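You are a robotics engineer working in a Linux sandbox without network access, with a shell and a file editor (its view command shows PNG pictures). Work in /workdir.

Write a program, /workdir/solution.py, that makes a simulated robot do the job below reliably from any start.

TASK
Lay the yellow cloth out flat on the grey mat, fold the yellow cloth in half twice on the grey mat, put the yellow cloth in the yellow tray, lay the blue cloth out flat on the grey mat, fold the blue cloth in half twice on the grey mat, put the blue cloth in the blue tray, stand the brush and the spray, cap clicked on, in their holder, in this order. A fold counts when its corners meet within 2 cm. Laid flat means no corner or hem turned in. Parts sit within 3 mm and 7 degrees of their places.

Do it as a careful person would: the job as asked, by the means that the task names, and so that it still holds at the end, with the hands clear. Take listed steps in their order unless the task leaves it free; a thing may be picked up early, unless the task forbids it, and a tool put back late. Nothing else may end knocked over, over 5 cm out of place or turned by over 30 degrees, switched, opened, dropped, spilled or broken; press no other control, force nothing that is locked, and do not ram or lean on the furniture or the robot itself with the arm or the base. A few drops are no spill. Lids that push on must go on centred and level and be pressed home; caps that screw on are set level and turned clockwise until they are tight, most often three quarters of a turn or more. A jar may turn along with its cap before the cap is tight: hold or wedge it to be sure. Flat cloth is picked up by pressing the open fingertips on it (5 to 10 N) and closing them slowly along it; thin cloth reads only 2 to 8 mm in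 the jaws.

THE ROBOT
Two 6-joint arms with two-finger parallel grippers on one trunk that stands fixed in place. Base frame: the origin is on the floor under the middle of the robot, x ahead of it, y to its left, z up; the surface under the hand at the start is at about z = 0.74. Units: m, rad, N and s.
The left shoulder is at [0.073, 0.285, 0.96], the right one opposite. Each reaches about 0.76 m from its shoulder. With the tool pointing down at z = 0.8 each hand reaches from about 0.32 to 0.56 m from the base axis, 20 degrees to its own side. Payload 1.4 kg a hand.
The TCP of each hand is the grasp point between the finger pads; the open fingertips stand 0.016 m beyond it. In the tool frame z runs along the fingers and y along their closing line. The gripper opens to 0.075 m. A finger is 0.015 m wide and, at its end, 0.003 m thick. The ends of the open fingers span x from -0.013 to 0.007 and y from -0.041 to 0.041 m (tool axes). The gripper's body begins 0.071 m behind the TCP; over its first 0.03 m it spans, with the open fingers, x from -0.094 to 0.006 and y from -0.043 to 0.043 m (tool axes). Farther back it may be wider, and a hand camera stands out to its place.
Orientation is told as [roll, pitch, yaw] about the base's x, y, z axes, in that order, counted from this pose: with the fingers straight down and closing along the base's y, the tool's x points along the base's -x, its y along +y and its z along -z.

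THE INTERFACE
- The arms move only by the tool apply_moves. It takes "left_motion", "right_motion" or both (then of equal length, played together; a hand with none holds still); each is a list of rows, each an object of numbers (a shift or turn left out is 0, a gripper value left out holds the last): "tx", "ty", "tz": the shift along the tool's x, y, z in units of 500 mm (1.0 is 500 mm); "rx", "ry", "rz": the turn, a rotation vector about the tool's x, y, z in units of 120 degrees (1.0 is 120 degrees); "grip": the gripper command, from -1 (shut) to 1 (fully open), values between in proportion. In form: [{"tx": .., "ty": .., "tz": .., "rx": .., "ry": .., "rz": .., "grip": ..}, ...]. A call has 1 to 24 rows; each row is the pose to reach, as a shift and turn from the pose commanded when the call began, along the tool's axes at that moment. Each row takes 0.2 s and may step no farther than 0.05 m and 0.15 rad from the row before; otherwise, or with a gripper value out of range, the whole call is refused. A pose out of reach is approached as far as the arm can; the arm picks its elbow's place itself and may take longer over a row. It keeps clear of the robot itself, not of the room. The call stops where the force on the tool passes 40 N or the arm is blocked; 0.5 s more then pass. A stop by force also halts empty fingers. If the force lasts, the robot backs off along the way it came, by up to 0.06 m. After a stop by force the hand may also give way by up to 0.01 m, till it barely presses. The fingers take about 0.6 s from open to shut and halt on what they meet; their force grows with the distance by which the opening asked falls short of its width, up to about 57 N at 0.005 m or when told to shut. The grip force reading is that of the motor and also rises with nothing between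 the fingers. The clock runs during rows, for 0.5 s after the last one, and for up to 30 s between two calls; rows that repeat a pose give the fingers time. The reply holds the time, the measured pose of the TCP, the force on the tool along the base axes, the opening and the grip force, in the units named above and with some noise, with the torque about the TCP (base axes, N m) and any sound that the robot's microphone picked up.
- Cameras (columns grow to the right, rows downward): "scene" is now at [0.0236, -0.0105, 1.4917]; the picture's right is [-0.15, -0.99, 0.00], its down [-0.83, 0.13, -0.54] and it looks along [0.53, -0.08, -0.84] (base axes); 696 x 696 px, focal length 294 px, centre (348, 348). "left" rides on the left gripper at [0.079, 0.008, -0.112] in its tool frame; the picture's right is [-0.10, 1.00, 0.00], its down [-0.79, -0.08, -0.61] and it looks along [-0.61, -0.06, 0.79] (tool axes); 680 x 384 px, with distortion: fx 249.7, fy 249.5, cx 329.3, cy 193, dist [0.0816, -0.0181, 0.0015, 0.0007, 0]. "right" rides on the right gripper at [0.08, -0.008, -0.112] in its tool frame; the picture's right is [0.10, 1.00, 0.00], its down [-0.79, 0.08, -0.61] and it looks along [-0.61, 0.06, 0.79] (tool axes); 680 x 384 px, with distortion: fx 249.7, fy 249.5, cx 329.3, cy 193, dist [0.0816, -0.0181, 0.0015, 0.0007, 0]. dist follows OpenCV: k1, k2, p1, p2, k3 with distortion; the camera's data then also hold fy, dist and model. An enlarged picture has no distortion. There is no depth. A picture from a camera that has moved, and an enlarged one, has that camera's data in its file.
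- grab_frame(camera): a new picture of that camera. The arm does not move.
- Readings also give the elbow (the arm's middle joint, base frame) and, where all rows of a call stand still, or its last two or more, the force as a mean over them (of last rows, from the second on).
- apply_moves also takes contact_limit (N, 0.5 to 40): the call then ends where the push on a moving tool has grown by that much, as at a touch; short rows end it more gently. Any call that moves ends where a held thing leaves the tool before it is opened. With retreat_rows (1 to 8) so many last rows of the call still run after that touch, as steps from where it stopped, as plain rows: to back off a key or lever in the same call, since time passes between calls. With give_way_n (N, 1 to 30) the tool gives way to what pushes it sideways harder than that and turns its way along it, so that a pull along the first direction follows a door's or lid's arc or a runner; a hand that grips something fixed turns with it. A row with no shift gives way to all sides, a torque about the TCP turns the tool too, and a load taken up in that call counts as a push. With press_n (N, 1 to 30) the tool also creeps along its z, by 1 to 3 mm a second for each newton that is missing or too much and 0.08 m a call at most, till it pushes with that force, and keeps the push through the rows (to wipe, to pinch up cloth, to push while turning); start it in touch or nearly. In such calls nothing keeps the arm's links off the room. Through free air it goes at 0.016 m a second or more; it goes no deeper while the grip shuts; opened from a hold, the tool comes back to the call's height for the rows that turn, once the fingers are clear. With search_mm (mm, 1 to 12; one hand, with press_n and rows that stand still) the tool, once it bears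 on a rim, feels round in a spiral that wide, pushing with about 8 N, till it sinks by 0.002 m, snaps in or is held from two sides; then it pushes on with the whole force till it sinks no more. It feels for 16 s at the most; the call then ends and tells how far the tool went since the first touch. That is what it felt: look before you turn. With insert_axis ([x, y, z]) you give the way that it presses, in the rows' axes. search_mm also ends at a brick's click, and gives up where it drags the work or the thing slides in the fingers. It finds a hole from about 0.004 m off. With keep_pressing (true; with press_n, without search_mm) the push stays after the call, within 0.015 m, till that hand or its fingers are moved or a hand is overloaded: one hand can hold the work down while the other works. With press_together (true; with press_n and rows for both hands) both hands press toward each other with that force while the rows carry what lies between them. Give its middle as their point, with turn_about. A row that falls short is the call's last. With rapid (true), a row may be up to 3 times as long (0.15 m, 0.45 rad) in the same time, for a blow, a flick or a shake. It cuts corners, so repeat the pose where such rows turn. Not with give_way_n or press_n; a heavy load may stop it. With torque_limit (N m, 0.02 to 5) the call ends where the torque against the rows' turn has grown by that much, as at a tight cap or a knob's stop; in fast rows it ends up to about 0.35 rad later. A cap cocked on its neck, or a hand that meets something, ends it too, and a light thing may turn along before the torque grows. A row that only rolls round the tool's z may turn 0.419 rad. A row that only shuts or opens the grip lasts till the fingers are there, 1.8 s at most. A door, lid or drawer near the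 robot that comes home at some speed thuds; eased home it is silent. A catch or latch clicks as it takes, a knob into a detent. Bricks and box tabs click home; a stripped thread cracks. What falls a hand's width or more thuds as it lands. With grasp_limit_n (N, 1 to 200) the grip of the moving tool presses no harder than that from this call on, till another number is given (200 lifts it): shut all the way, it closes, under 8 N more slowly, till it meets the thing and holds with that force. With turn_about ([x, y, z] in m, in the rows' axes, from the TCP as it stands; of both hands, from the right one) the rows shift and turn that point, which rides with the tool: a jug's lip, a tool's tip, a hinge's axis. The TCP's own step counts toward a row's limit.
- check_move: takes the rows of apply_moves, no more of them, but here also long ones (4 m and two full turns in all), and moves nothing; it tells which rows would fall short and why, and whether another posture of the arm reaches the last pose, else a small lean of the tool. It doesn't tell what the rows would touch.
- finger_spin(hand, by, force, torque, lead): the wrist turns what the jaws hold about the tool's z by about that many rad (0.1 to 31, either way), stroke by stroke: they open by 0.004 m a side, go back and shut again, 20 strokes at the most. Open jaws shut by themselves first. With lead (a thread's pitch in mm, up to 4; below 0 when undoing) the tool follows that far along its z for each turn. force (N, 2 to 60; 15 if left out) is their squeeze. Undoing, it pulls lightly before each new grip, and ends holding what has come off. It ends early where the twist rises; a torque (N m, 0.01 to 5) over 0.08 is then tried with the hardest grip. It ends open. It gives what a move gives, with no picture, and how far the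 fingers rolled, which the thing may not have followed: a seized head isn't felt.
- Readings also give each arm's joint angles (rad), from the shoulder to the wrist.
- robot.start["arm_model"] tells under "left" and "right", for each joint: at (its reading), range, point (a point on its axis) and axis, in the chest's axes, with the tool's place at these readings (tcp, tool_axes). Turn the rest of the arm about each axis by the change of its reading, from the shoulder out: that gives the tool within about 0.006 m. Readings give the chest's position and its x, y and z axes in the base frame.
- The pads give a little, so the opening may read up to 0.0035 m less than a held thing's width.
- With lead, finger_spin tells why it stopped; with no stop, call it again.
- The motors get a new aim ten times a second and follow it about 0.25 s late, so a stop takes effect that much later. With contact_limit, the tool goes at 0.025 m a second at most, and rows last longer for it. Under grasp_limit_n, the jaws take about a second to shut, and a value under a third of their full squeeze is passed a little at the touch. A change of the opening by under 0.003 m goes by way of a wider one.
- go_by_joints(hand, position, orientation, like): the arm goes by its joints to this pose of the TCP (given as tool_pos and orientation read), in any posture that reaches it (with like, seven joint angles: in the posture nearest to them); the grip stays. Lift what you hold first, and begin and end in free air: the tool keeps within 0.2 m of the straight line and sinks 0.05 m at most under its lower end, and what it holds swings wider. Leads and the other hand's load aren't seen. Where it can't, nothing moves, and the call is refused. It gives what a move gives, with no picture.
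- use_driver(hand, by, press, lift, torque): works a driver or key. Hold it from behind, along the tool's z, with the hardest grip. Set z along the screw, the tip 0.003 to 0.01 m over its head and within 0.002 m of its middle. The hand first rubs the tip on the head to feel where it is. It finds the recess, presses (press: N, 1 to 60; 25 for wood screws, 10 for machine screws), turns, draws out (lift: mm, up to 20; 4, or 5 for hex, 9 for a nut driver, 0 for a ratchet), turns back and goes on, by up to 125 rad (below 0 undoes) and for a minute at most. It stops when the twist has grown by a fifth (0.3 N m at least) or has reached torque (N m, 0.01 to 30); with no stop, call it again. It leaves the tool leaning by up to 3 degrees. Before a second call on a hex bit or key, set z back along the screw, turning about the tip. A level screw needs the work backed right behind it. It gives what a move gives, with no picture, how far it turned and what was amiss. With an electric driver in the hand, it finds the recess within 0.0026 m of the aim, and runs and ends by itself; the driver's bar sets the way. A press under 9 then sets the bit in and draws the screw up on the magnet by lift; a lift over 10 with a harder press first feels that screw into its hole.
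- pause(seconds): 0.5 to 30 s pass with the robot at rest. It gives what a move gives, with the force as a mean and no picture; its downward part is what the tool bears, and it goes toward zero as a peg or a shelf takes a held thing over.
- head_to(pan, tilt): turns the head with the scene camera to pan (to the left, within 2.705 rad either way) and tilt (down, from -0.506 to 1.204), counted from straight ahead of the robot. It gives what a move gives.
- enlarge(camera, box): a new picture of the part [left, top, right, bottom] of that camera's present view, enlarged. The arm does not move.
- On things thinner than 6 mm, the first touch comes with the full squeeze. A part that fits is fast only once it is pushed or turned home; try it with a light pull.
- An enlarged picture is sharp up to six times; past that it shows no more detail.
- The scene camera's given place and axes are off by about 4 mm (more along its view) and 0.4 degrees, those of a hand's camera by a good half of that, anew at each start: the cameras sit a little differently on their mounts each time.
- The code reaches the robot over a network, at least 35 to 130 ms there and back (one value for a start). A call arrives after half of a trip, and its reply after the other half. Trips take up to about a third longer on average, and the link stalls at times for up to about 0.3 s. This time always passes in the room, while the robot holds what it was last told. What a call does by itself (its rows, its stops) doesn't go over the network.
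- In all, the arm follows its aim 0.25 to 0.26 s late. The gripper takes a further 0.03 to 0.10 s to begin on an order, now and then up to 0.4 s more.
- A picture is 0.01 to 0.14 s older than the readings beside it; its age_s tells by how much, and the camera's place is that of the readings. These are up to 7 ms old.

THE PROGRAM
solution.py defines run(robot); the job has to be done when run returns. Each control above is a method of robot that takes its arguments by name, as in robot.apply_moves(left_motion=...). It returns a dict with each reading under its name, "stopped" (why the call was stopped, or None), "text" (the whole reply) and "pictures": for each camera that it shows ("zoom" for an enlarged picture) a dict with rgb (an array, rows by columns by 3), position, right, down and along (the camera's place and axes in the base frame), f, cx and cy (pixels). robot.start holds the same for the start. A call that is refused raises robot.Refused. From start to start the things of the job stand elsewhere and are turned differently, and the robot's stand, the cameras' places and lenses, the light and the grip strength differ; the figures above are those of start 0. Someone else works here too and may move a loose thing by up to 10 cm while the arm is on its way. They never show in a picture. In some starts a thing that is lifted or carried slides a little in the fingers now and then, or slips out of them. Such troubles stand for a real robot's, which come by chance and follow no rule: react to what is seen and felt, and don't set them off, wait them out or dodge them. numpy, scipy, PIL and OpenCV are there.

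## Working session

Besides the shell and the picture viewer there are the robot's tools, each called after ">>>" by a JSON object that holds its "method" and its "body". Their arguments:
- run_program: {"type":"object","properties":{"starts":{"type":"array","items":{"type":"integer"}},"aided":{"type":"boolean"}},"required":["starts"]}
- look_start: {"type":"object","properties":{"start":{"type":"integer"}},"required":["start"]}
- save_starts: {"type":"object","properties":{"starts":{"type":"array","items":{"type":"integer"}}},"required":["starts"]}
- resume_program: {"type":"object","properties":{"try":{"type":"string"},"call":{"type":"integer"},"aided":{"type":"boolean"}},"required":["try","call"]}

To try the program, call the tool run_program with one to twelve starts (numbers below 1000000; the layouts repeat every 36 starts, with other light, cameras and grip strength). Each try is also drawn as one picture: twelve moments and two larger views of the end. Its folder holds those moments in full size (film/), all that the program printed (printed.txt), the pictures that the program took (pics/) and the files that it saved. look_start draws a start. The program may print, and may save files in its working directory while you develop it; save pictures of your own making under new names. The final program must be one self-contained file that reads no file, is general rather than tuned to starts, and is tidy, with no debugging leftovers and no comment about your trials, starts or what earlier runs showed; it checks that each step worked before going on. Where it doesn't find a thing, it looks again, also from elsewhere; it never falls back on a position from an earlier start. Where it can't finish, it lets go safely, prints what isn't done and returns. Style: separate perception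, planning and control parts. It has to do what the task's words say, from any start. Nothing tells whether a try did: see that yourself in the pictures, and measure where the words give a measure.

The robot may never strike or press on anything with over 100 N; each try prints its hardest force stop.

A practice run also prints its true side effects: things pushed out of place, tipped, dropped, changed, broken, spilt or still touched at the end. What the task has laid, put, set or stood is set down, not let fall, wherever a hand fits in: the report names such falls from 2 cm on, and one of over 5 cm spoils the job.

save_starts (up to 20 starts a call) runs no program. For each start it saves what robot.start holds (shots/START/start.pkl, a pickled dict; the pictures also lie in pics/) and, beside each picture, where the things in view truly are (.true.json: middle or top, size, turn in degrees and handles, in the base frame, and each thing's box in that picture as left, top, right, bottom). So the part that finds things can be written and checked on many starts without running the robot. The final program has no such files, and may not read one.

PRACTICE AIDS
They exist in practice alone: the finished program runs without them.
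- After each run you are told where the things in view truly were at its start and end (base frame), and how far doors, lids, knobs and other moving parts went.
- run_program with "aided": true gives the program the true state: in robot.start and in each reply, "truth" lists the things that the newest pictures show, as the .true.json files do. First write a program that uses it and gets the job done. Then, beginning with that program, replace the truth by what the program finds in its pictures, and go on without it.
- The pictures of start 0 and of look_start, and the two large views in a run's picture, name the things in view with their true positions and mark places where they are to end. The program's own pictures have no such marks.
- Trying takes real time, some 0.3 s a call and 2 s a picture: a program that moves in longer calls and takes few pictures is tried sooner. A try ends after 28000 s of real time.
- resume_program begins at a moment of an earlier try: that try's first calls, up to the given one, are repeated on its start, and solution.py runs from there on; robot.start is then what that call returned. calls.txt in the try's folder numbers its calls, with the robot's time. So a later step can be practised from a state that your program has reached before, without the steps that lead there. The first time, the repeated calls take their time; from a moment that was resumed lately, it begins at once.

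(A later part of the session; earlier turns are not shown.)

```bash
cd /workdir && python3 - <<'E'
import re,numpy as np
np.set_printoptions(precision=1,suppress=True,linewidth=200,floatmode='fixed',formatter={'float':lambda x:f'{x:5.1f}'})
L=[l for l in open('runs/023_start0/texts.txt')][2:42]
last=None
for l in L:
    g=lambda k:np.array(eval(re.search(k+r': (\[.*?\])',l).group(1)))
    cur=[g('right_tool_pos'),g('right_joint angles')[[0,1,3,4,5,6]],g('left_tool_pos'),g('left_joint angles')[[0,1,3,4,5,6]]]
    if last: print(re.search(r'dt=\S+',l).group(0),*[(a-b)*1e3 for a,b in zip(cur,last)],g('right_force'))
    last=cur
E
```

```text
dt=0.8 [  0.3   1.1   0.5] [  5.0   6.0  -9.0   5.0  10.0  11.0] [  0.4  -0.8   0.6] [  6.0   2.0  -5.0   4.0   9.0  11.0] [ -4.1  -1.5   0.3]
dt=0.8 [ -0.1  -0.3  -0.8] [ -1.0   1.0   0.0   0.0   0.0   0.0] [  0.0   0.0   0.0] [  0.0   0.0   0.0   0.0   0.0   0.0] [ -3.8  -2.0  -0.4]
dt=0.8 [  0.0   0.0   0.1] [  0.0   0.0   0.0   0.0   0.0   0.0] [  1.1  -0.6  -0.6] [  0.0   9.0 -11.0   7.0  -2.0   7.0] [ -3.5  -0.3  -0.4]
dt=0.8 [  1.5   0.6  -1.7] [  1.0  14.0 -15.0  11.0   4.0   5.0] [  0.1  -0.5  -0.3] [  1.0   5.0  -5.0   5.0   4.0   0.0] [ -4.1  -2.4   0.0]
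dt=0.8 [  0.0   0.1   0.1] [  0.0   0.0   0.0   0.0   0.0   0.0] [  0.2   0.0  -0.4] [  0.0   0.0   0.0   0.0   0.0   0.0] [ -3.2  -1.9  -0.2]
dt=0.8 [  0.0  -0.1  -0.1] [  0.0   0.0   0.0   0.0   0.0   0.0] [  1.1  -0.2   0.2] [  0.0   3.0  -5.0   0.0   0.0   0.0] [ -2.9  -2.4   0.0]
dt=0.9 [ -0.5   0.7  -1.0] [  2.0   4.0   0.0   0.0   0.0   2.0] [  0.0  -0.1  -0.1] [  0.0   0.0   0.0   0.0   0.0   0.0] [ -4.1  -1.9  -0.7]
dt=0.7 [  0.0   0.0   0.0] [  0.0   0.0   0.0   0.0   0.0   0.0] [ -0.2  -0.3  -1.5] [  2.0   7.0  -4.0   3.0   5.0   7.0] [ -2.6  -1.8  -0.1]
dt=0.8 [  0.0   0.0  -0.5] [  2.0   0.0   0.0   0.0   5.0   5.0] [  0.0   0.0   0.1] [  2.0   0.0   0.0   0.0   0.0   0.0] [ -3.4  -1.5   0.0]
dt=0.8 [  0.7   0.2  -1.3] [  0.0   9.0  -9.0   5.0   0.0   0.0] [  0.4  -0.5  -1.1] [  0.0   6.0  -3.0   2.0   4.0   0.0] [ -6.7  -2.9  -1.7]
dt=0.8 [  0.1   0.0   0.1] [  0.0   0.0   0.0   0.0   0.0   0.0] [ -0.1  -0.3   0.0] [  2.0   0.0   0.0   0.0   0.0   0.0] [ -4.1  -2.1  -0.6]
dt=0.8 [ -0.4   0.9  -0.9] [  3.0   3.0   0.0   0.0   2.0   2.0] [ -0.2   0.1  -0.9] [  0.0   1.0  -2.0   0.0   0.0   0.0] [ -5.5  -1.8  -1.3]
dt=0.8 [  0.1   0.0   0.1] [  2.0   0.0   0.0   0.0   5.0   5.0] [ -0.1  -0.4  -1.1] [  1.0   7.0  -3.0   4.0   3.0   7.0] [ -4.0  -2.0   0.0]
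dt=0.8 [ -0.1   0.0  -0.5] [  0.0   2.0   0.0   0.0   0.0   0.0] [  0.0  -0.2   0.0] [  0.0   0.0   0.0   0.0   0.0   0.0] [ -2.7  -1.7  -0.3]
dt=0.8 [  0.6   1.0  -1.2] [  2.0  10.0 -11.0   7.0   0.0   0.0] [ -0.1  -0.1  -0.5] [  2.0   2.0   0.0   0.0   0.0   0.0] [ -3.5  -1.8  -1.1]
dt=0.9 [ -0.1   0.2  -0.5] [  0.0   0.0  -1.0   0.0   0.0   0.0] [ -0.1  -0.3  -0.3] [  2.0   4.0  -7.0   6.0   4.0   0.0] [ -4.8  -2.3  -0.3]
dt=0.8 [  0.2  -0.1   0.1] [  2.0   0.0   0.0   0.0   5.0   5.0] [ -0.1  -0.2  -0.4] [  0.0   1.0   0.0   0.0  -2.0   0.0] [ -4.1  -1.2  -0.3]
dt=0.8 [  0.0  -0.3   0.0] [ -2.0   0.0   0.0   0.0   0.0   0.0] [  0.1   0.2   0.2] [  0.0   0.0   0.0   0.0   0.0   0.0] [ -4.1  -1.4  -0.2]
dt=0.8 [  0.0   0.1   0.1] [  0.0   0.0   0.0   0.0   0.0   0.0] [ -0.1   0.0  -0.1] [  0.0   0.0   0.0   2.0   0.0   0.0] [ -1.4  -0.1  -1.3]
dt=0.8 [  0.3  -0.6  -0.1] [  0.0   0.0   0.0   0.0   0.0   0.0] [ -0.3   0.0   0.3] [  0.0   0.0  -2.0   2.0   0.0   0.0] [ -1.0  -0.7  -0.1]
dt=0.8 [  0.0   0.0   0.0] [  0.0   0.0   0.0   0.0   0.0   0.0] [  1.9  -0.3   0.0] [ -2.0  -1.0   2.0 -10.0   0.0   0.0] [ -2.1  -0.6  -0.3]
dt=0.8 [  0.0  -0.2   0.2] [  0.0   0.0   0.0   0.0  -2.0  -5.0] [  0.0   0.1  -0.1] [  0.0   0.0   0.0   0.0   0.0   0.0] [ -0.8  -0.4  -0.5]
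dt=0.8 [  0.0  -0.1  -0.1] [ -2.0   0.0   0.0   0.0   0.0   0.0] [ -0.1   0.0   0.1] [  0.0   0.0   0.0   1.0   0.0   0.0] [ -1.6  -0.1  -1.3]
dt=0.7 [  0.6  -0.2  -0.3] [  0.0   0.0   3.0  -7.0   0.0   0.0] [  0.1   0.8   0.3] [ -2.0   0.0   0.0   0.0   0.0  -2.0] [  3.7   0.9   0.2]
dt=0.8 [ -0.1   0.0   0.0] [  0.0   0.0   0.0   0.0   0.0   0.0] [ -0.1  -0.1  -0.2] [  0.0   0.0   0.0   0.0   0.0   0.0] [  4.5   1.7   0.5]
dt=0.8 [ -0.2  -0.2  -0.4] [ -2.0  -1.0   4.0  -2.0  -1.0  -5.0] [ -0.5   0.0  -0.3] [  2.0  -2.0   5.0  -3.0   0.0  -3.0] [  4.6   1.8   0.4]
dt=0.8 [  0.0  -0.1   0.2] [  0.0   0.0   0.0   0.0   0.0   0.0] [ -0.1   0.0  -0.1] [  0.0   0.0   0.0   0.0   0.0   0.0] [  4.3   2.1   1.0]
dt=0.8 [  0.0   0.0   0.0] [  0.0   0.0   0.0   0.0   0.0   0.0] [  0.2   0.7   0.1] [ -3.0   0.0   0.0   0.0  -5.0   0.0] [  4.7   1.9   0.0]
dt=0.8 [  0.1   0.0   0.5] [  0.0  -2.0   0.0   0.0   0.0   0.0] [  0.0  -0.1   0.0] [  0.0   0.0   0.0   0.0   0.0   0.0] [  3.5   1.7  -0.9]
dt=0.8 [  0.0   0.5   1.3] [ -3.0  -5.0   3.0  -2.0 -13.0  -6.0] [ -0.1   0.0   0.1] [  0.0   0.0   0.0   2.0   0.0   0.0] [  4.4   2.7   0.1]
dt=0.8 [ -0.3  -0.3   0.3] [  0.0  -2.0   0.0   0.0   0.0   0.0] [  0.0   0.1   1.3] [ -2.0  -9.0   9.0  -9.0  -4.0  -7.0] [  4.6   1.6   0.4]
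dt=0.8 [  0.0  -0.1   0.0] [  0.0   0.0   2.0   0.0   0.0   0.0] [  0.0   0.0  -0.1] [  0.0   0.0   0.0   0.0   0.0   0.0] [  4.5   1.9   0.4]
dt=0.8 [  0.1  -0.2   0.5] [  0.0  -2.0   0.0   0.0   0.0   0.0] [  0.1   0.4   0.4] [ -2.0  -2.0   0.0   0.0   0.0   0.0] [  3.7   1.5  -0.5]
dt=0.8 [ -1.2  -0.5   0.4] [  0.0 -10.0  14.0 -12.0   0.0  -5.0] [ -0.1   0.4   1.3] [  2.0  -3.0   0.0   0.0   0.0   0.0] [  4.5   0.8   0.1]
dt=0.8 [  0.0   0.0   0.0] [  0.0   0.0   0.0   2.0   0.0   0.0] [  0.0   0.0   0.0] [  0.0   0.0   0.0   0.0   0.0   0.0] [  2.0   2.0  -0.3]
dt=0.8 [  0.3  -0.5   0.1] [ -2.0   0.0   0.0  -2.0   0.0  -2.0] [ -1.0   0.4   1.0] [ -4.0 -12.0  15.0  -9.0  -3.0  -7.0] [  2.9   2.4  -0.3]
dt=2.6 [  0.0   0.0   0.1] [  0.0   0.0   0.0   0.0   0.0   0.0] [ -0.1   0.1  -0.1] [  0.0   0.0   0.0   0.0   0.0   0.0] [  3.6   1.0  -0.6]
dt=0.8 [  1.5   1.3  -1.5] [  7.0  15.0 -19.0  14.0  18.0  21.0] [  1.0  -1.9  -2.1] [  7.0  19.0 -22.0  16.0  10.0  19.0] [ -5.7  -2.1  -0.8]
dt=0.8 [ -1.6  -0.5   2.3] [ -5.0 -19.0  20.0 -14.0 -19.0 -17.0] [ -1.8   1.3   0.8] [ -3.0 -12.0  17.0  -9.0  -9.0 -18.0] [  7.4   2.1  -0.2]
```

```bash
cd /workdir && ls && wc -l src/*.py dev/*.py
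```

```text
build.py
dev
kin0.py
pics
runs
shots
solution.py
src
start0
tbl.py
    25 src/00_head.py
   262 src/10_geometry.py
   167 src/20_calib.py
   209 src/30_cloth.py
   202 src/35_items.py
   185 src/40_plan.py
   200 src/45_clothplan.py
   108 src/47_itemplan.py
   254 src/50_control.py
    48 src/60_setup.py
   121 src/75_itemhand.py
   125 src/85_itemjob.py
  1962 dev/S.py
    26 dev/body.py
    61 dev/cal0.py
    40 dev/cal1.py
    13 dev/cal2.py
    32 dev/cal3.py
    13 dev/corners.py
    56 dev/dbg.py
     7 dev/dry.py
    10 dev/e1.py
    11 dev/e10.py
    15 dev/e11.py
    32 dev/e2.py
    13 dev/e3.py
    46 dev/e4.py
    37 dev/e5.py
    73 dev/e6.py
    69 dev/e7.py
    94 dev/e8.py
   122 dev/e9.py
    20 dev/fake.py
   126 dev/lib0.py
    50 dev/meet.py
    11 dev/meet2.py
    15 dev/mont.py
    18 dev/p1.py
    17 dev/prof.py
    12 dev/seq.py
     9 dev/t1.py
    19 dev/t_items.py
    17 dev/t_plan_items.py
    19 dev/tips.py
   104 dev/xlib.py
    11 dev/zoom.py
  5086 total
```

```bash
cd /workdir && cat src/00_head.py src/10_geometry.py src/50_control.py
```

```text
"""Fold two cloths into their trays, then stand the brush and the capped spray in their holder.

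Parts: geometry and models, perception, planning, control, and the job itself.
Lengths are in metres, in a frame in which the mat lies level at TABLE.
"""
import itertools
import re
from dataclasses import dataclass

import cv2
import numpy as np
from scipy import ndimage
from scipy.optimize import least_squares
from scipy.spatial.transform import Rotation

HANDS = ("left", "right")
SIDE = {"left": 1.0, "right": -1.0}
TABLE = 0.74
MAT_HALF = 0.17
UP = np.array([0.0, 0.0, 1.0])


class Failed(Exception):
    """A step did not work and has no further remedy."""


# ----------------------------------------------------------------------------
# Geometry and models
# ----------------------------------------------------------------------------

POINTING_DOWN = np.diag([-1.0, 1.0, -1.0])
TIP = np.array([0.0, 0.0, 0.016])
FULL_OPENING = 0.075


def mirrored_balls(*rows):
    """Rows of balls (x, y, z, radius in the tool's axes) from a first to a last, on both sides of the hand."""
    return np.vstack([np.linspace(*row) * [1, side, 1, 1] for side in (-1, 1) for row in rows])


FINGER_BALLS = mirrored_balls(([0.0, 0.004, 0.01, 0.006], [-0.025, 0.012, -0.06, 0.021], 5))
HAND_BALLS = mirrored_balls(
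    ([-0.092, 0.051, -0.088, 0.012], [0.006, 0.071, -0.088, 0.012], 5),  # body
    ([-0.092, 0.017, -0.088, 0.012], [0.006, 0.024, -0.088, 0.012], 3),
    ([0.079, 0.004, -0.112, 0.018], [0.0, 0.0, -0.15, 0.011], 4),  # camera
    ([-0.044, 0.0, -0.12, 0.035], [-0.044, 0.0, -0.145, 0.04], 2))  # barrel


def rot(vector):
    return cv2.Rodrigues(np.asarray(vector, float))[0]


def rot_vector(matrix):
    return Rotation.from_matrix(matrix).as_rotvec()


def unit(vector):
    vector = np.asarray(vector, float)
    return vector / max(np.linalg.norm(vector), 1e-12)


def norm(vector):
    return float(np.linalg.norm(vector))


def heading(vector):
    return float(np.arctan2(vector[1], vector[0]))


def along(angle):
    return np.array([np.cos(angle), np.sin(angle)])


def left_of(vector):
    return np.array([-vector[1], vector[0]])


def wrap(angle, period=2 * np.pi):
    return (angle + period / 2) % period - period / 2


def turned(vector, angle):
    return np.asarray(vector, float) @ rot([0, 0, angle])[:2, :2].T


def at(xy, height=0.0):
    """The point that lies so high above the table."""
    return np.array([xy[0], xy[1], TABLE + height])


def tool_axes(yaw, lean=0.0):
    """Fingers down, leaning forward along yaw, with a level closing line."""
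    return rot([0, 0, yaw]) @ rot([0, -lean, 0]) @ POINTING_DOWN


@dataclass
class Pose:
    p: np.ndarray
    R: np.ndarray

    def moved(self, shift):
        return Pose(self.p + shift, self.R)

    def led(self, lead):
        """This pose shifted and turned by a lead that is given in the base's axes."""
        return Pose(self.p + lead.p, lead.R @ self.R)

    def towards(self, other, share):
        turn = rot_vector(self.R.T @ other.R)
        return Pose(self.p + share * (other.p - self.p), self.R @ rot(share * turn))

    @property
    def tip(self):
        return self.p + self.R @ TIP


def tip_pose(point, axes):
    """The tool pose that has the fingertips at this point."""
    return Pose(np.asarray(point, float) - axes @ TIP, axes)


class Arm:
    """Kinematics of one arm, and the errors between its readings and its true pose."""

    UPPER, FORE, DROP = 0.264, np.array([0.245, 0.0, 0.06]), 0.074
    WRIST_TO_TCP = np.array([0.044, 0.0, 0.1664])
    LOW = np.array([-2.583, -1.535, 0.66, -1.535, 0.035, -2.059])
    HIGH = np.array([3.019, 2.059, 2.95, 1.535, 3.106, 2.059])

    STIFFNESS = np.array([70.0, 70.0, 70.0, 14.0, 12.0, 10.0])
    LAG = np.array([0.0037, 0.011, 0.008, 0.005, 0.006, 0.0065])  # by which friction keeps a joint behind its aim

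    def __init__(self, hand):
        self.side = SIDE[hand]
        self.base = np.array([0.06, 0.3 * self.side, 0.96])
        self.errors = np.zeros(18)  # joints, base turn, base shift, camera turn, camera shift

    def chain(self, q):
        """Tool pose and the joints' places for these joint angles."""
        R = rot([0, 0, -self.side * q[0]])
        shoulder = self.base + R @ [0.02, 0, 0]
        R = R @ rot([0, q[1], 0])
        elbow = shoulder + R @ [0, 0, self.UPPER]
        R = R @ rot([0, q[2] - np.pi / 2, 0])
        forearm_end = elbow + R @ self.FORE
        R = R @ rot([0, q[3] - np.pi / 2, 0])
        wrist = forearm_end + R @ [0, 0, -self.DROP]
        R = R @ rot([self.side * (q[4] - np.pi / 2), 0, 0]) @ rot([0, 0, self.side * q[5]]) @ POINTING_DOWN
        return Pose(wrist + R @ self.WRIST_TO_TCP, R), np.array([shoulder, elbow, forearm_end, wrist])

    def joints(self, pose):
        """Joint angles for a pose; the arm is stretched out toward one beyond its length."""
        wrist = pose.p - pose.R @ self.WRIST_TO_TCP - self.base
        azimuth = heading(wrist)
        M = rot([0, 0, -azimuth]) @ pose.R @ POINTING_DOWN
        pitch, sway, roll = np.arctan2(M[0, 2], M[2, 2]), -np.arcsin(M[1, 2]), np.arctan2(M[1, 0], M[1, 1])
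        r = norm(wrist[:2]) - 0.02 + self.DROP * np.sin(pitch)
        z = wrist[2] + self.DROP * np.cos(pitch)
        upper, fore, span = self.UPPER, norm(self.FORE), np.hypot(r, z)
        span = float(np.clip(span, upper - fore + 1e-6, upper + fore - 1e-6))
        q2 = np.pi / 2 - np.arctan2(z, r) - np.arccos((upper ** 2 + span ** 2 - fore ** 2) / (2 * upper * span))
        q3 = np.arccos((span ** 2 - upper ** 2 - fore ** 2) / (2 * upper * fore)) + np.arctan2(self.FORE[2], self.FORE[0])
        return np.array([-self.side * azimuth, q2, q3, pitch - q2 - q3 + np.pi,
                         np.pi / 2 + self.side * sway, self.side * roll])

    def margin(self, pose):
        """How far (rad) the nearest joint is from its end; negative out of reach."""
        q = self.joints(pose) - self.errors[:6]
        return float(min((q - self.LOW).min(), (self.HIGH - q).min()))

    def within_reach(self, pose):
        return self.chain(np.clip(self.joints(pose), self.LOW + 0.01, self.HIGH - 0.01))[0]

    def overcoming(self, start, goal):
        """The command that takes the tool from start to goal against the joints' friction."""
        q = self.joints(goal)
        change = q - self.joints(goal.towards(start, min(1.0, 0.03 / (norm(goal.p - start.p) + 1e-6))))
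        return self.chain(q + 0.75 * self.LAG * np.clip(change / 0.003, -1, 1))[0]

    def _offset(self, pose, change):
        """The pose that the arm takes when its joints turn on by so much."""
        q = self.joints(pose)
        turned = self.chain(q + change)[0]
        return Pose(pose.p + turned.p - self.chain(q)[0].p, turned.R)

    def give(self, pose, force):
        """How far the command must lead the tool for the soft joints to push with this force."""
        q = self.joints(pose)
        here = self.chain(q)[0]
        levers = np.array([self.chain(q + step)[0].p - here.p for step in 1e-5 * np.eye(6)]) / 1e-5
        ahead = self.chain(q + levers @ force / self.STIFFNESS)[0]
        return Pose(ahead.p - here.p, ahead.R @ here.R.T)

    def balls(self, pose, opening=0.04):
        """Middles and radii of balls that stand for the fingers, the hand and the forearm."""
        _, elbow, forearm_end, wrist = self.chain(self.joints(pose))[1]
        arm = [[*wrist, 0.05], [*(wrist + forearm_end) / 2, 0.063], [*forearm_end, 0.062],
               *([*(forearm_end + share * (elbow - forearm_end)), 0.045] for share in (0.2, 0.4, 0.6, 0.8, 1.0))]
        hand = np.vstack([FINGER_BALLS + np.sign(FINGER_BALLS) * [0, opening / 2, 0, 0], HAND_BALLS])
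        return np.vstack([np.c_[pose.p + hand[:, :3] @ pose.R.T, hand[:, 3]], arm])

    def true_pose(self, reading, errors=None):
        errors = self.errors if errors is None else errors
        pose = self._offset(reading, errors[:6])
        turn = rot(errors[6:9])
        return Pose(self.base + errors[9:12] + turn @ (pose.p - self.base), turn @ pose.R)

    def reading_for(self, pose):
        """The reading at which the tool truly has this pose."""
        turn = rot(self.errors[6:9]).T
        pose = Pose(self.base + turn @ (pose.p - self.base - self.errors[9:12]), turn @ pose.R)
        return self._offset(pose, -self.errors[:6])

    def true_camera(self, reading, camera, errors=None):
        """The hand camera's true pose, from the tool's reading and the camera's told pose."""
        errors = self.errors if errors is None else errors
        tool = self.true_pose(reading, errors)
        place = reading.R.T @ (camera.p - reading.p) + errors[15:18]
        return Pose(tool.p + tool.R @ place, tool.R @ rot(errors[12:15]) @ reading.R.T @ camera.R)


def clearance(balls, others):
    return float((np.linalg.norm(balls[:, None, :3] - others[:, :3], axis=-1) - balls[:, 3:] - others[:, 3]).min())


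class View:
    """A picture with its camera."""

    def __init__(self, picture):
        self.rgb = np.asarray(picture["rgb"])
        self.told = Pose(np.array(picture["position"], float),
                         Rotation.from_matrix(np.stack([picture[k] for k in ("right", "down", "along")], 1)).as_matrix())
        self.pose = self.told
        self.focal = np.array([picture["f"], picture.get("fy", picture["f"])], float)
        self.centre = np.array([picture["cx"], picture["cy"]], float)
        self.dist = np.array(picture.get("dist", np.zeros(5)), float)

    def project(self, points, pose=None):
        pose = pose or self.pose
        local = (np.asarray(points, float) - pose.p) @ pose.R
        depth = np.maximum(local[..., 2], 1e-3)
        x, y = local[..., 0] / depth, local[..., 1] / depth
        if self.dist.any():
            k1, k2, p1, p2 = self.dist[:4]
            r2 = np.minimum(x * x + y * y, 3.0)
            gain = 1 + k1 * r2 + k2 * r2 * r2
            x, y = (x * gain + 2 * p1 * x * y + p2 * (r2 + 2 * x * x),
                    y * gain + 2 * p2 * x * y + p1 * (r2 + 2 * y * y))
        return np.stack([x, y], -1) * self.focal + self.centre

    def rays(self, pixels):
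        flat = (np.asarray(pixels, float).reshape(-1, 1, 2) - self.centre) / self.focal
        flat = cv2.undistortPoints(flat, np.eye(3), self.dist).reshape(-1, 2)
        return (np.c_[flat, np.ones(len(flat))] @ self.pose.R.T).reshape(np.shape(pixels)[:-1] + (3,))

    def on_level(self, pixels, height=0.0):
        """Where these pixels' rays meet the level so high above the table."""
        rays = self.rays(pixels)
        return self.pose.p + rays * ((TABLE + height - self.pose.p[2]) / rays[..., 2:])

    def sample(self, image, points):
        pixels = self.project(points).astype(np.float32)
        return cv2.remap(image, pixels[..., 0], pixels[..., 1], cv2.INTER_LINEAR)


class Grid:
    """A raster over the table, seen from above with the far side at the top."""

    def __init__(self, middle, half, step):
        self.step = step
        self.shape = tuple(int(round(2 * h / step)) + 1 for h in np.broadcast_to(half, 2))
        self.origin = np.asarray(middle, float)[:2] + (np.array(self.shape) - 1) / 2 * step

    def place(self, pixels):
        return self.origin - np.asarray(pixels, float)[..., ::-1] * self.step

    def pixel(self, places):
        return ((self.origin - np.asarray(places, float)[..., :2]) / self.step)[..., ::-1]

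    def points(self, height=0.0):
        rows, columns = np.indices(self.shape)
        return np.dstack([self.place(np.dstack([columns, rows])), np.full(self.shape, TABLE + height)])

    def look_up(self, image, places):
        pixels = self.pixel(places)
        return ndimage.map_coordinates(image.astype(np.float32), [pixels[..., 1], pixels[..., 0]], order=1)


# ----------------------------------------------------------------------------
# Control: moves, cameras and touches
# ----------------------------------------------------------------------------

ROW_TIME, MAX_ROWS = 0.2, 24


def grip_value(opening):
    return float(np.clip(2 * opening / FULL_OPENING - 1, -1, 1))


class Motion:
    """Moves the hands between true poses, keeping track of what is commanded."""

    def __init__(self, robot):
        self.robot = robot
        self.reply = robot.start
        self.arms = {hand: Arm(hand) for hand in HANDS}
        self.command = {hand: self.reading(hand) for hand in HANDS}
        self.adrift = dict.fromkeys(HANDS, False)
        self.opening = {hand: FULL_OPENING if self.width(hand) > 0.07 else self.width(hand) for hand in HANDS}

    def call(self, name, **arguments):
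        reply = getattr(self.robot, name)(**arguments)
        if "left_tool_pos" in reply:
            self.reply = reply
        return reply

    def reading(self, hand):
        turn = Rotation.from_euler("xyz", self.reply[hand + "_orientation"]).as_matrix()
        return Pose(np.array(self.reply[hand + "_tool_pos"], float), turn @ POINTING_DOWN)

    def pose(self, hand):
        return self.arms[hand].true_pose(self.reading(hand))

    def width(self, hand):
        return self.reply[hand + "_gripper_width"]

    def force(self, hand):
        return np.array(self.reply[hand + "_force"], float)

    def _rows(self, hand, steps):
        start, rows = self.command[hand], []
        for pose, opening in steps:
            shift = start.R.T @ (pose.p - start.p) / 0.5
            turn = rot_vector(start.R.T @ pose.R) / np.radians(120)
            values = map(float, (*shift, *turn, grip_value(opening)))
            rows.append(dict(zip(("tx", "ty", "tz", "rx", "ry", "rz", "grip"), values)))
        return rows

    def _short_rows(self, rows, scale):
        """The rows cut up so that none steps too far, each with the number of the row that it came from."""
        last, result = self.command, []
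        for number, row in enumerate(rows):
            poses = {hand: self.arms[hand].within_reach(pose) for hand, (pose, _) in row.items()}
            count = 1 + int(max(max(norm(pose.p - last[hand].p) / 0.049, norm(rot_vector(last[hand].R.T @ pose.R)) / 0.147)
                                for hand, pose in poses.items()) / scale)
            result += [(number, {hand: (last[hand].towards(pose, (k + 1) / count), row[hand][1]) for hand, pose in poses.items()})
                       for k in range(count)]
            last = poses
        return result

    def play(self, steps, persist=False, **options):
        """Run rows of (commanded pose, opening) per hand. Returns why they ended early, or None.

        With persist they go on after a row that falls short or in which the jaws come up empty.
        """
        rows = [{hand: way[min(k, len(way) - 1)] for hand, way in steps.items()} for k in range(max(map(len, steps.values())))]
        while rows:
            short = self._short_rows(rows, 3 if options.get("rapid") else 1)
            numbers, part = zip(*short[:MAX_ROWS])
            reply = self.call("apply_moves", **{hand + "_motion": self._rows(hand, [row[hand] for row in part])
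                                                for hand in steps}, **options)
            cut = reply["stopped"] or " ".join(f"{key} {reply[key]}" for key in reply if "out of reach" in key)
            row = re.search(r"row (\d+)", cut)
            done = int(np.clip(int(row.group(1)), 1, len(part))) if row else len(part)
            for hand in steps:
                self.command[hand], self.opening[hand] = part[done - 1][hand]
                if reply["stopped"] or f"{hand} hand" in cut:
                    self.command[hand] = self.reading(hand)
                    self.adrift[hand] |= not reply["stopped"]
            if cut and not (persist and ("out of reach" in cut or "left the tool" in cut)):
                return cut
            rows = rows[numbers[done - 1] + 1:] if cut else [row for _, row in short[MAX_ROWS:]]
        return None

    def resume_command(self, hand):
        """After a row has fallen short, command the present pose anew so that it is known again."""
        if self.adrift[hand]:
            command = self.command[hand]
            angles = Rotation.from_matrix(command.R @ POINTING_DOWN).as_euler("xyz")
            try:
                self.call("go_by_joints", hand=hand, position=command.p.tolist(), orientation=angles.tolist(),
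                          like=list(self.reply[hand + "_joint angles"]))
                self.adrift[hand] = False
            except self.robot.Refused:
                pass

    def steps(self, ways, speed, openings=None, leads=None):
        """Rows through the true poses in ways, all hands passing theirs together."""
        rows = {hand: [] for hand in ways}
        last, passed = dict(self.command), {hand: self.reading(hand) for hand in ways}
        for poses in zip(*ways.values()):
            aims = {hand: self.arms[hand].reading_for(pose) for hand, pose in zip(ways, poses)}
            goal = {hand: aim.led(leads[hand]) if leads else self.arms[hand].overcoming(passed[hand], aim)
                    for hand, aim in aims.items()}
            passed = aims
            count = max(max(norm(goal[hand].p - last[hand].p) / (speed * ROW_TIME),
                            norm(rot_vector(last[hand].R.T @ goal[hand].R)) / 0.14) for hand in ways)
            count = max(1, int(np.ceil(count)))
            for hand in ways:
                opening = (openings or {}).get(hand, self.opening[hand])
                rows[hand] += [(last[hand].towards(goal[hand], (k + 1) / count), opening) for k in range(count)]
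            last.update(goal)
        return rows

    def move(self, ways, speed=0.22, openings=None, leads=None, **options):
        return self.play(self.steps(ways, speed, openings, leads), **options)

    def travel(self, ways, openings=None, **options):
        """Go through these true poses in free air, turning the joints evenly."""
        rows = {hand: [] for hand in ways}
        last = {hand: self.arms[hand].joints(self.command[hand]) for hand in ways}
        for poses in zip(*ways.values()):
            goal = {hand: self.arms[hand].joints(self.arms[hand].reading_for(pose)) for hand, pose in zip(ways, poses)}
            for count in itertools.count(1):
                part = {hand: [self.arms[hand].chain(q)[0] for q in np.linspace(last[hand], goal[hand], count + 1)]
                        for hand in ways}
                if all(norm(b.p - a.p) < 0.06 and norm(rot_vector(a.R.T @ b.R)) < 0.24
                       for way in part.values() for a, b in zip(way, way[1:])):
                    break
            for hand in ways:
                rows[hand] += [(pose, (openings or {}).get(hand, self.opening[hand])) for pose in part[hand][1:]]
            last = goal
        return self.play({hand: way + way[-1:] for hand, way in rows.items()}, rapid=True, **options)

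    def lead(self, hand):
        """How far the command is ahead of the reading."""
        command, reading = self.command[hand], self.reading(hand)
        return Pose(command.p - reading.p, command.R @ reading.R.T)

    def press(self, poses, force):
        """From just above, press down at these true poses. Returns the leads that keep the push."""
        lags = {hand: self.lead(hand) for hand in poses}
        leads = {hand: lags[hand].led(self.arms[hand].give(pose, -force * UP)) for hand, pose in poses.items()}
        rows = self.steps({hand: [pose] for hand, pose in poses.items()}, 0.1, leads=lags)
        for hand, pose in poses.items():
            touch, opening = rows[hand][-1]
            push = self.arms[hand].reading_for(pose).led(leads[hand])
            rows[hand] += [(touch, opening), (push, opening)]
        self.play(rows)
        return leads

    def settle(self, goals, reach=0.0015, turn=0.006, tries=4):
        """Push the commands on until the hands, which trail them, stand at these true poses."""
        goals = {hand: self.arms[hand].reading_for(pose) for hand, pose in goals.items()}
        for _ in range(tries):
            steps = {}
            for hand, goal in goals.items():
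                arm, now = self.arms[hand], self.reading(hand)
                if norm(goal.tip - now.tip) > reach or norm(rot_vector(goal.R @ now.R.T)) > turn:
                    q, aimed = arm.joints(now), arm.joints(self.command[hand])
                    error = np.clip(arm.joints(goal) - q, -0.03, 0.03)
                    lead = np.sign(error) * np.clip(np.sign(error) * (aimed - q), 0.6 * arm.LAG, 3 * arm.LAG)
                    aim = arm.chain(np.where(abs(error) > min(0.0012, reach), q + error + lead, aimed))[0]
                    steps[hand] = [(aim, self.opening[hand])]
            if not steps:
                return None
            cut = self.play(steps)
            if cut:
                return cut
        return None

    def grip(self, openings, rows=1, **options):
        """Take the jaws to these openings evenly, with the hands standing still."""
        return self.play({hand: [(self.command[hand], self.opening[hand] + (goal - self.opening[hand]) * (k + 1) / rows)
                                 for k in range(rows)] for hand, goal in openings.items()}, **options)


class Cameras:
    """Takes pictures and gives them their cameras' true poses."""

    def __init__(self, motion):
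        self.motion = motion
        self.correction = Pose(np.zeros(3), np.eye(3))
        self.wide = {}

    def _take(self, camera, name, **arguments):
        reply = self.motion.call(name, camera=camera, **arguments)
        view = View(next(iter(reply["pictures"].values())))
        if camera == "scene":
            view.pose = Pose(view.told.p + self.correction.p, self.correction.R @ view.told.R)
        else:
            view.pose = self.motion.arms[camera].true_camera(self.motion.reading(camera), view.told)
        return view

    def whole(self, camera):
        self.wide[camera] = self._take(camera, "grab_frame")
        return self.wide[camera]

    def enlarged(self, camera, box):
        return self._take(camera, "enlarge", box=[int(round(v)) for v in box])

    def scene(self, places, border=0.0, height=0.0):
        """An enlarged scene picture that holds these places on the table."""
        wide = self.wide["scene"]
        corners = [at(place + border * corner, z) for place in np.atleast_2d(places)
                   for corner in SQUARE for z in (0.0, height)]
        pixels = wide.project(corners)
        size = len(wide.rgb)
        half = float(np.clip(np.ptp(pixels, axis=0).max() / 2, size / 12, size / 2))
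        middle = np.clip((pixels.min(0) + pixels.max(0)) / 2, half, size - half)
        return self.enlarged("scene", [*(middle - half), *(middle + half)])


    def close_up(self, hand, points):
        """An enlarged picture from a hand that holds these points."""
        wide = self.whole(hand)
        pixels, size = wide.project(points), np.array(wide.rgb.shape[1::-1])
        half = size / 2 * np.clip((np.ptp(pixels, axis=0) / size).max(), 0.25, 0.7)
        middle = np.clip((pixels.min(0) + pixels.max(0)) / 2, half, size - half)
        return self.enlarged(hand, [*(middle - half), *(middle + half)])


def by_hand(way):
    """A list of poses per hand, from a list of steps that each give every hand's pose."""
    return {hand: [step[hand] for step in way] for hand in way[0]}


class Hands:
    """Takes the hands between their parking places and the work."""

    def __init__(self, motion, cameras, room):
        self.motion, self.cameras, self.room = motion, cameras, room

    def approach(self, poses, openings=None):
        """Whether the hands got from their parking places to these poses."""
        via = self.room.way_in(poses)
        return via is not None and not self.motion.travel(by_hand(via + [poses]), openings, persist=True)

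    def park(self, hands, rise=0.0):
        motion, poses = self.motion, {hand: self.motion.pose(hand) for hand in hands}
        if rise:
            poses = {hand: self.room.raised(hand, pose, rise * UP) or pose.moved(rise * UP) for hand, pose in poses.items()}
            motion.move(by_hand([poses]), speed=0.15, persist=True)
        parked, via = {hand: parking_pose(hand) for hand in hands}, self.room.way_in(poses)
        if via is None and len(hands) > 1:
            for hand in sorted(hands, key=lambda hand: poses[hand].p[0]):
                self.park([hand])
            return
        motion.travel(by_hand((via or []) + [parked]), persist=True)
        for hand in hands:
            motion.resume_command(hand)
```

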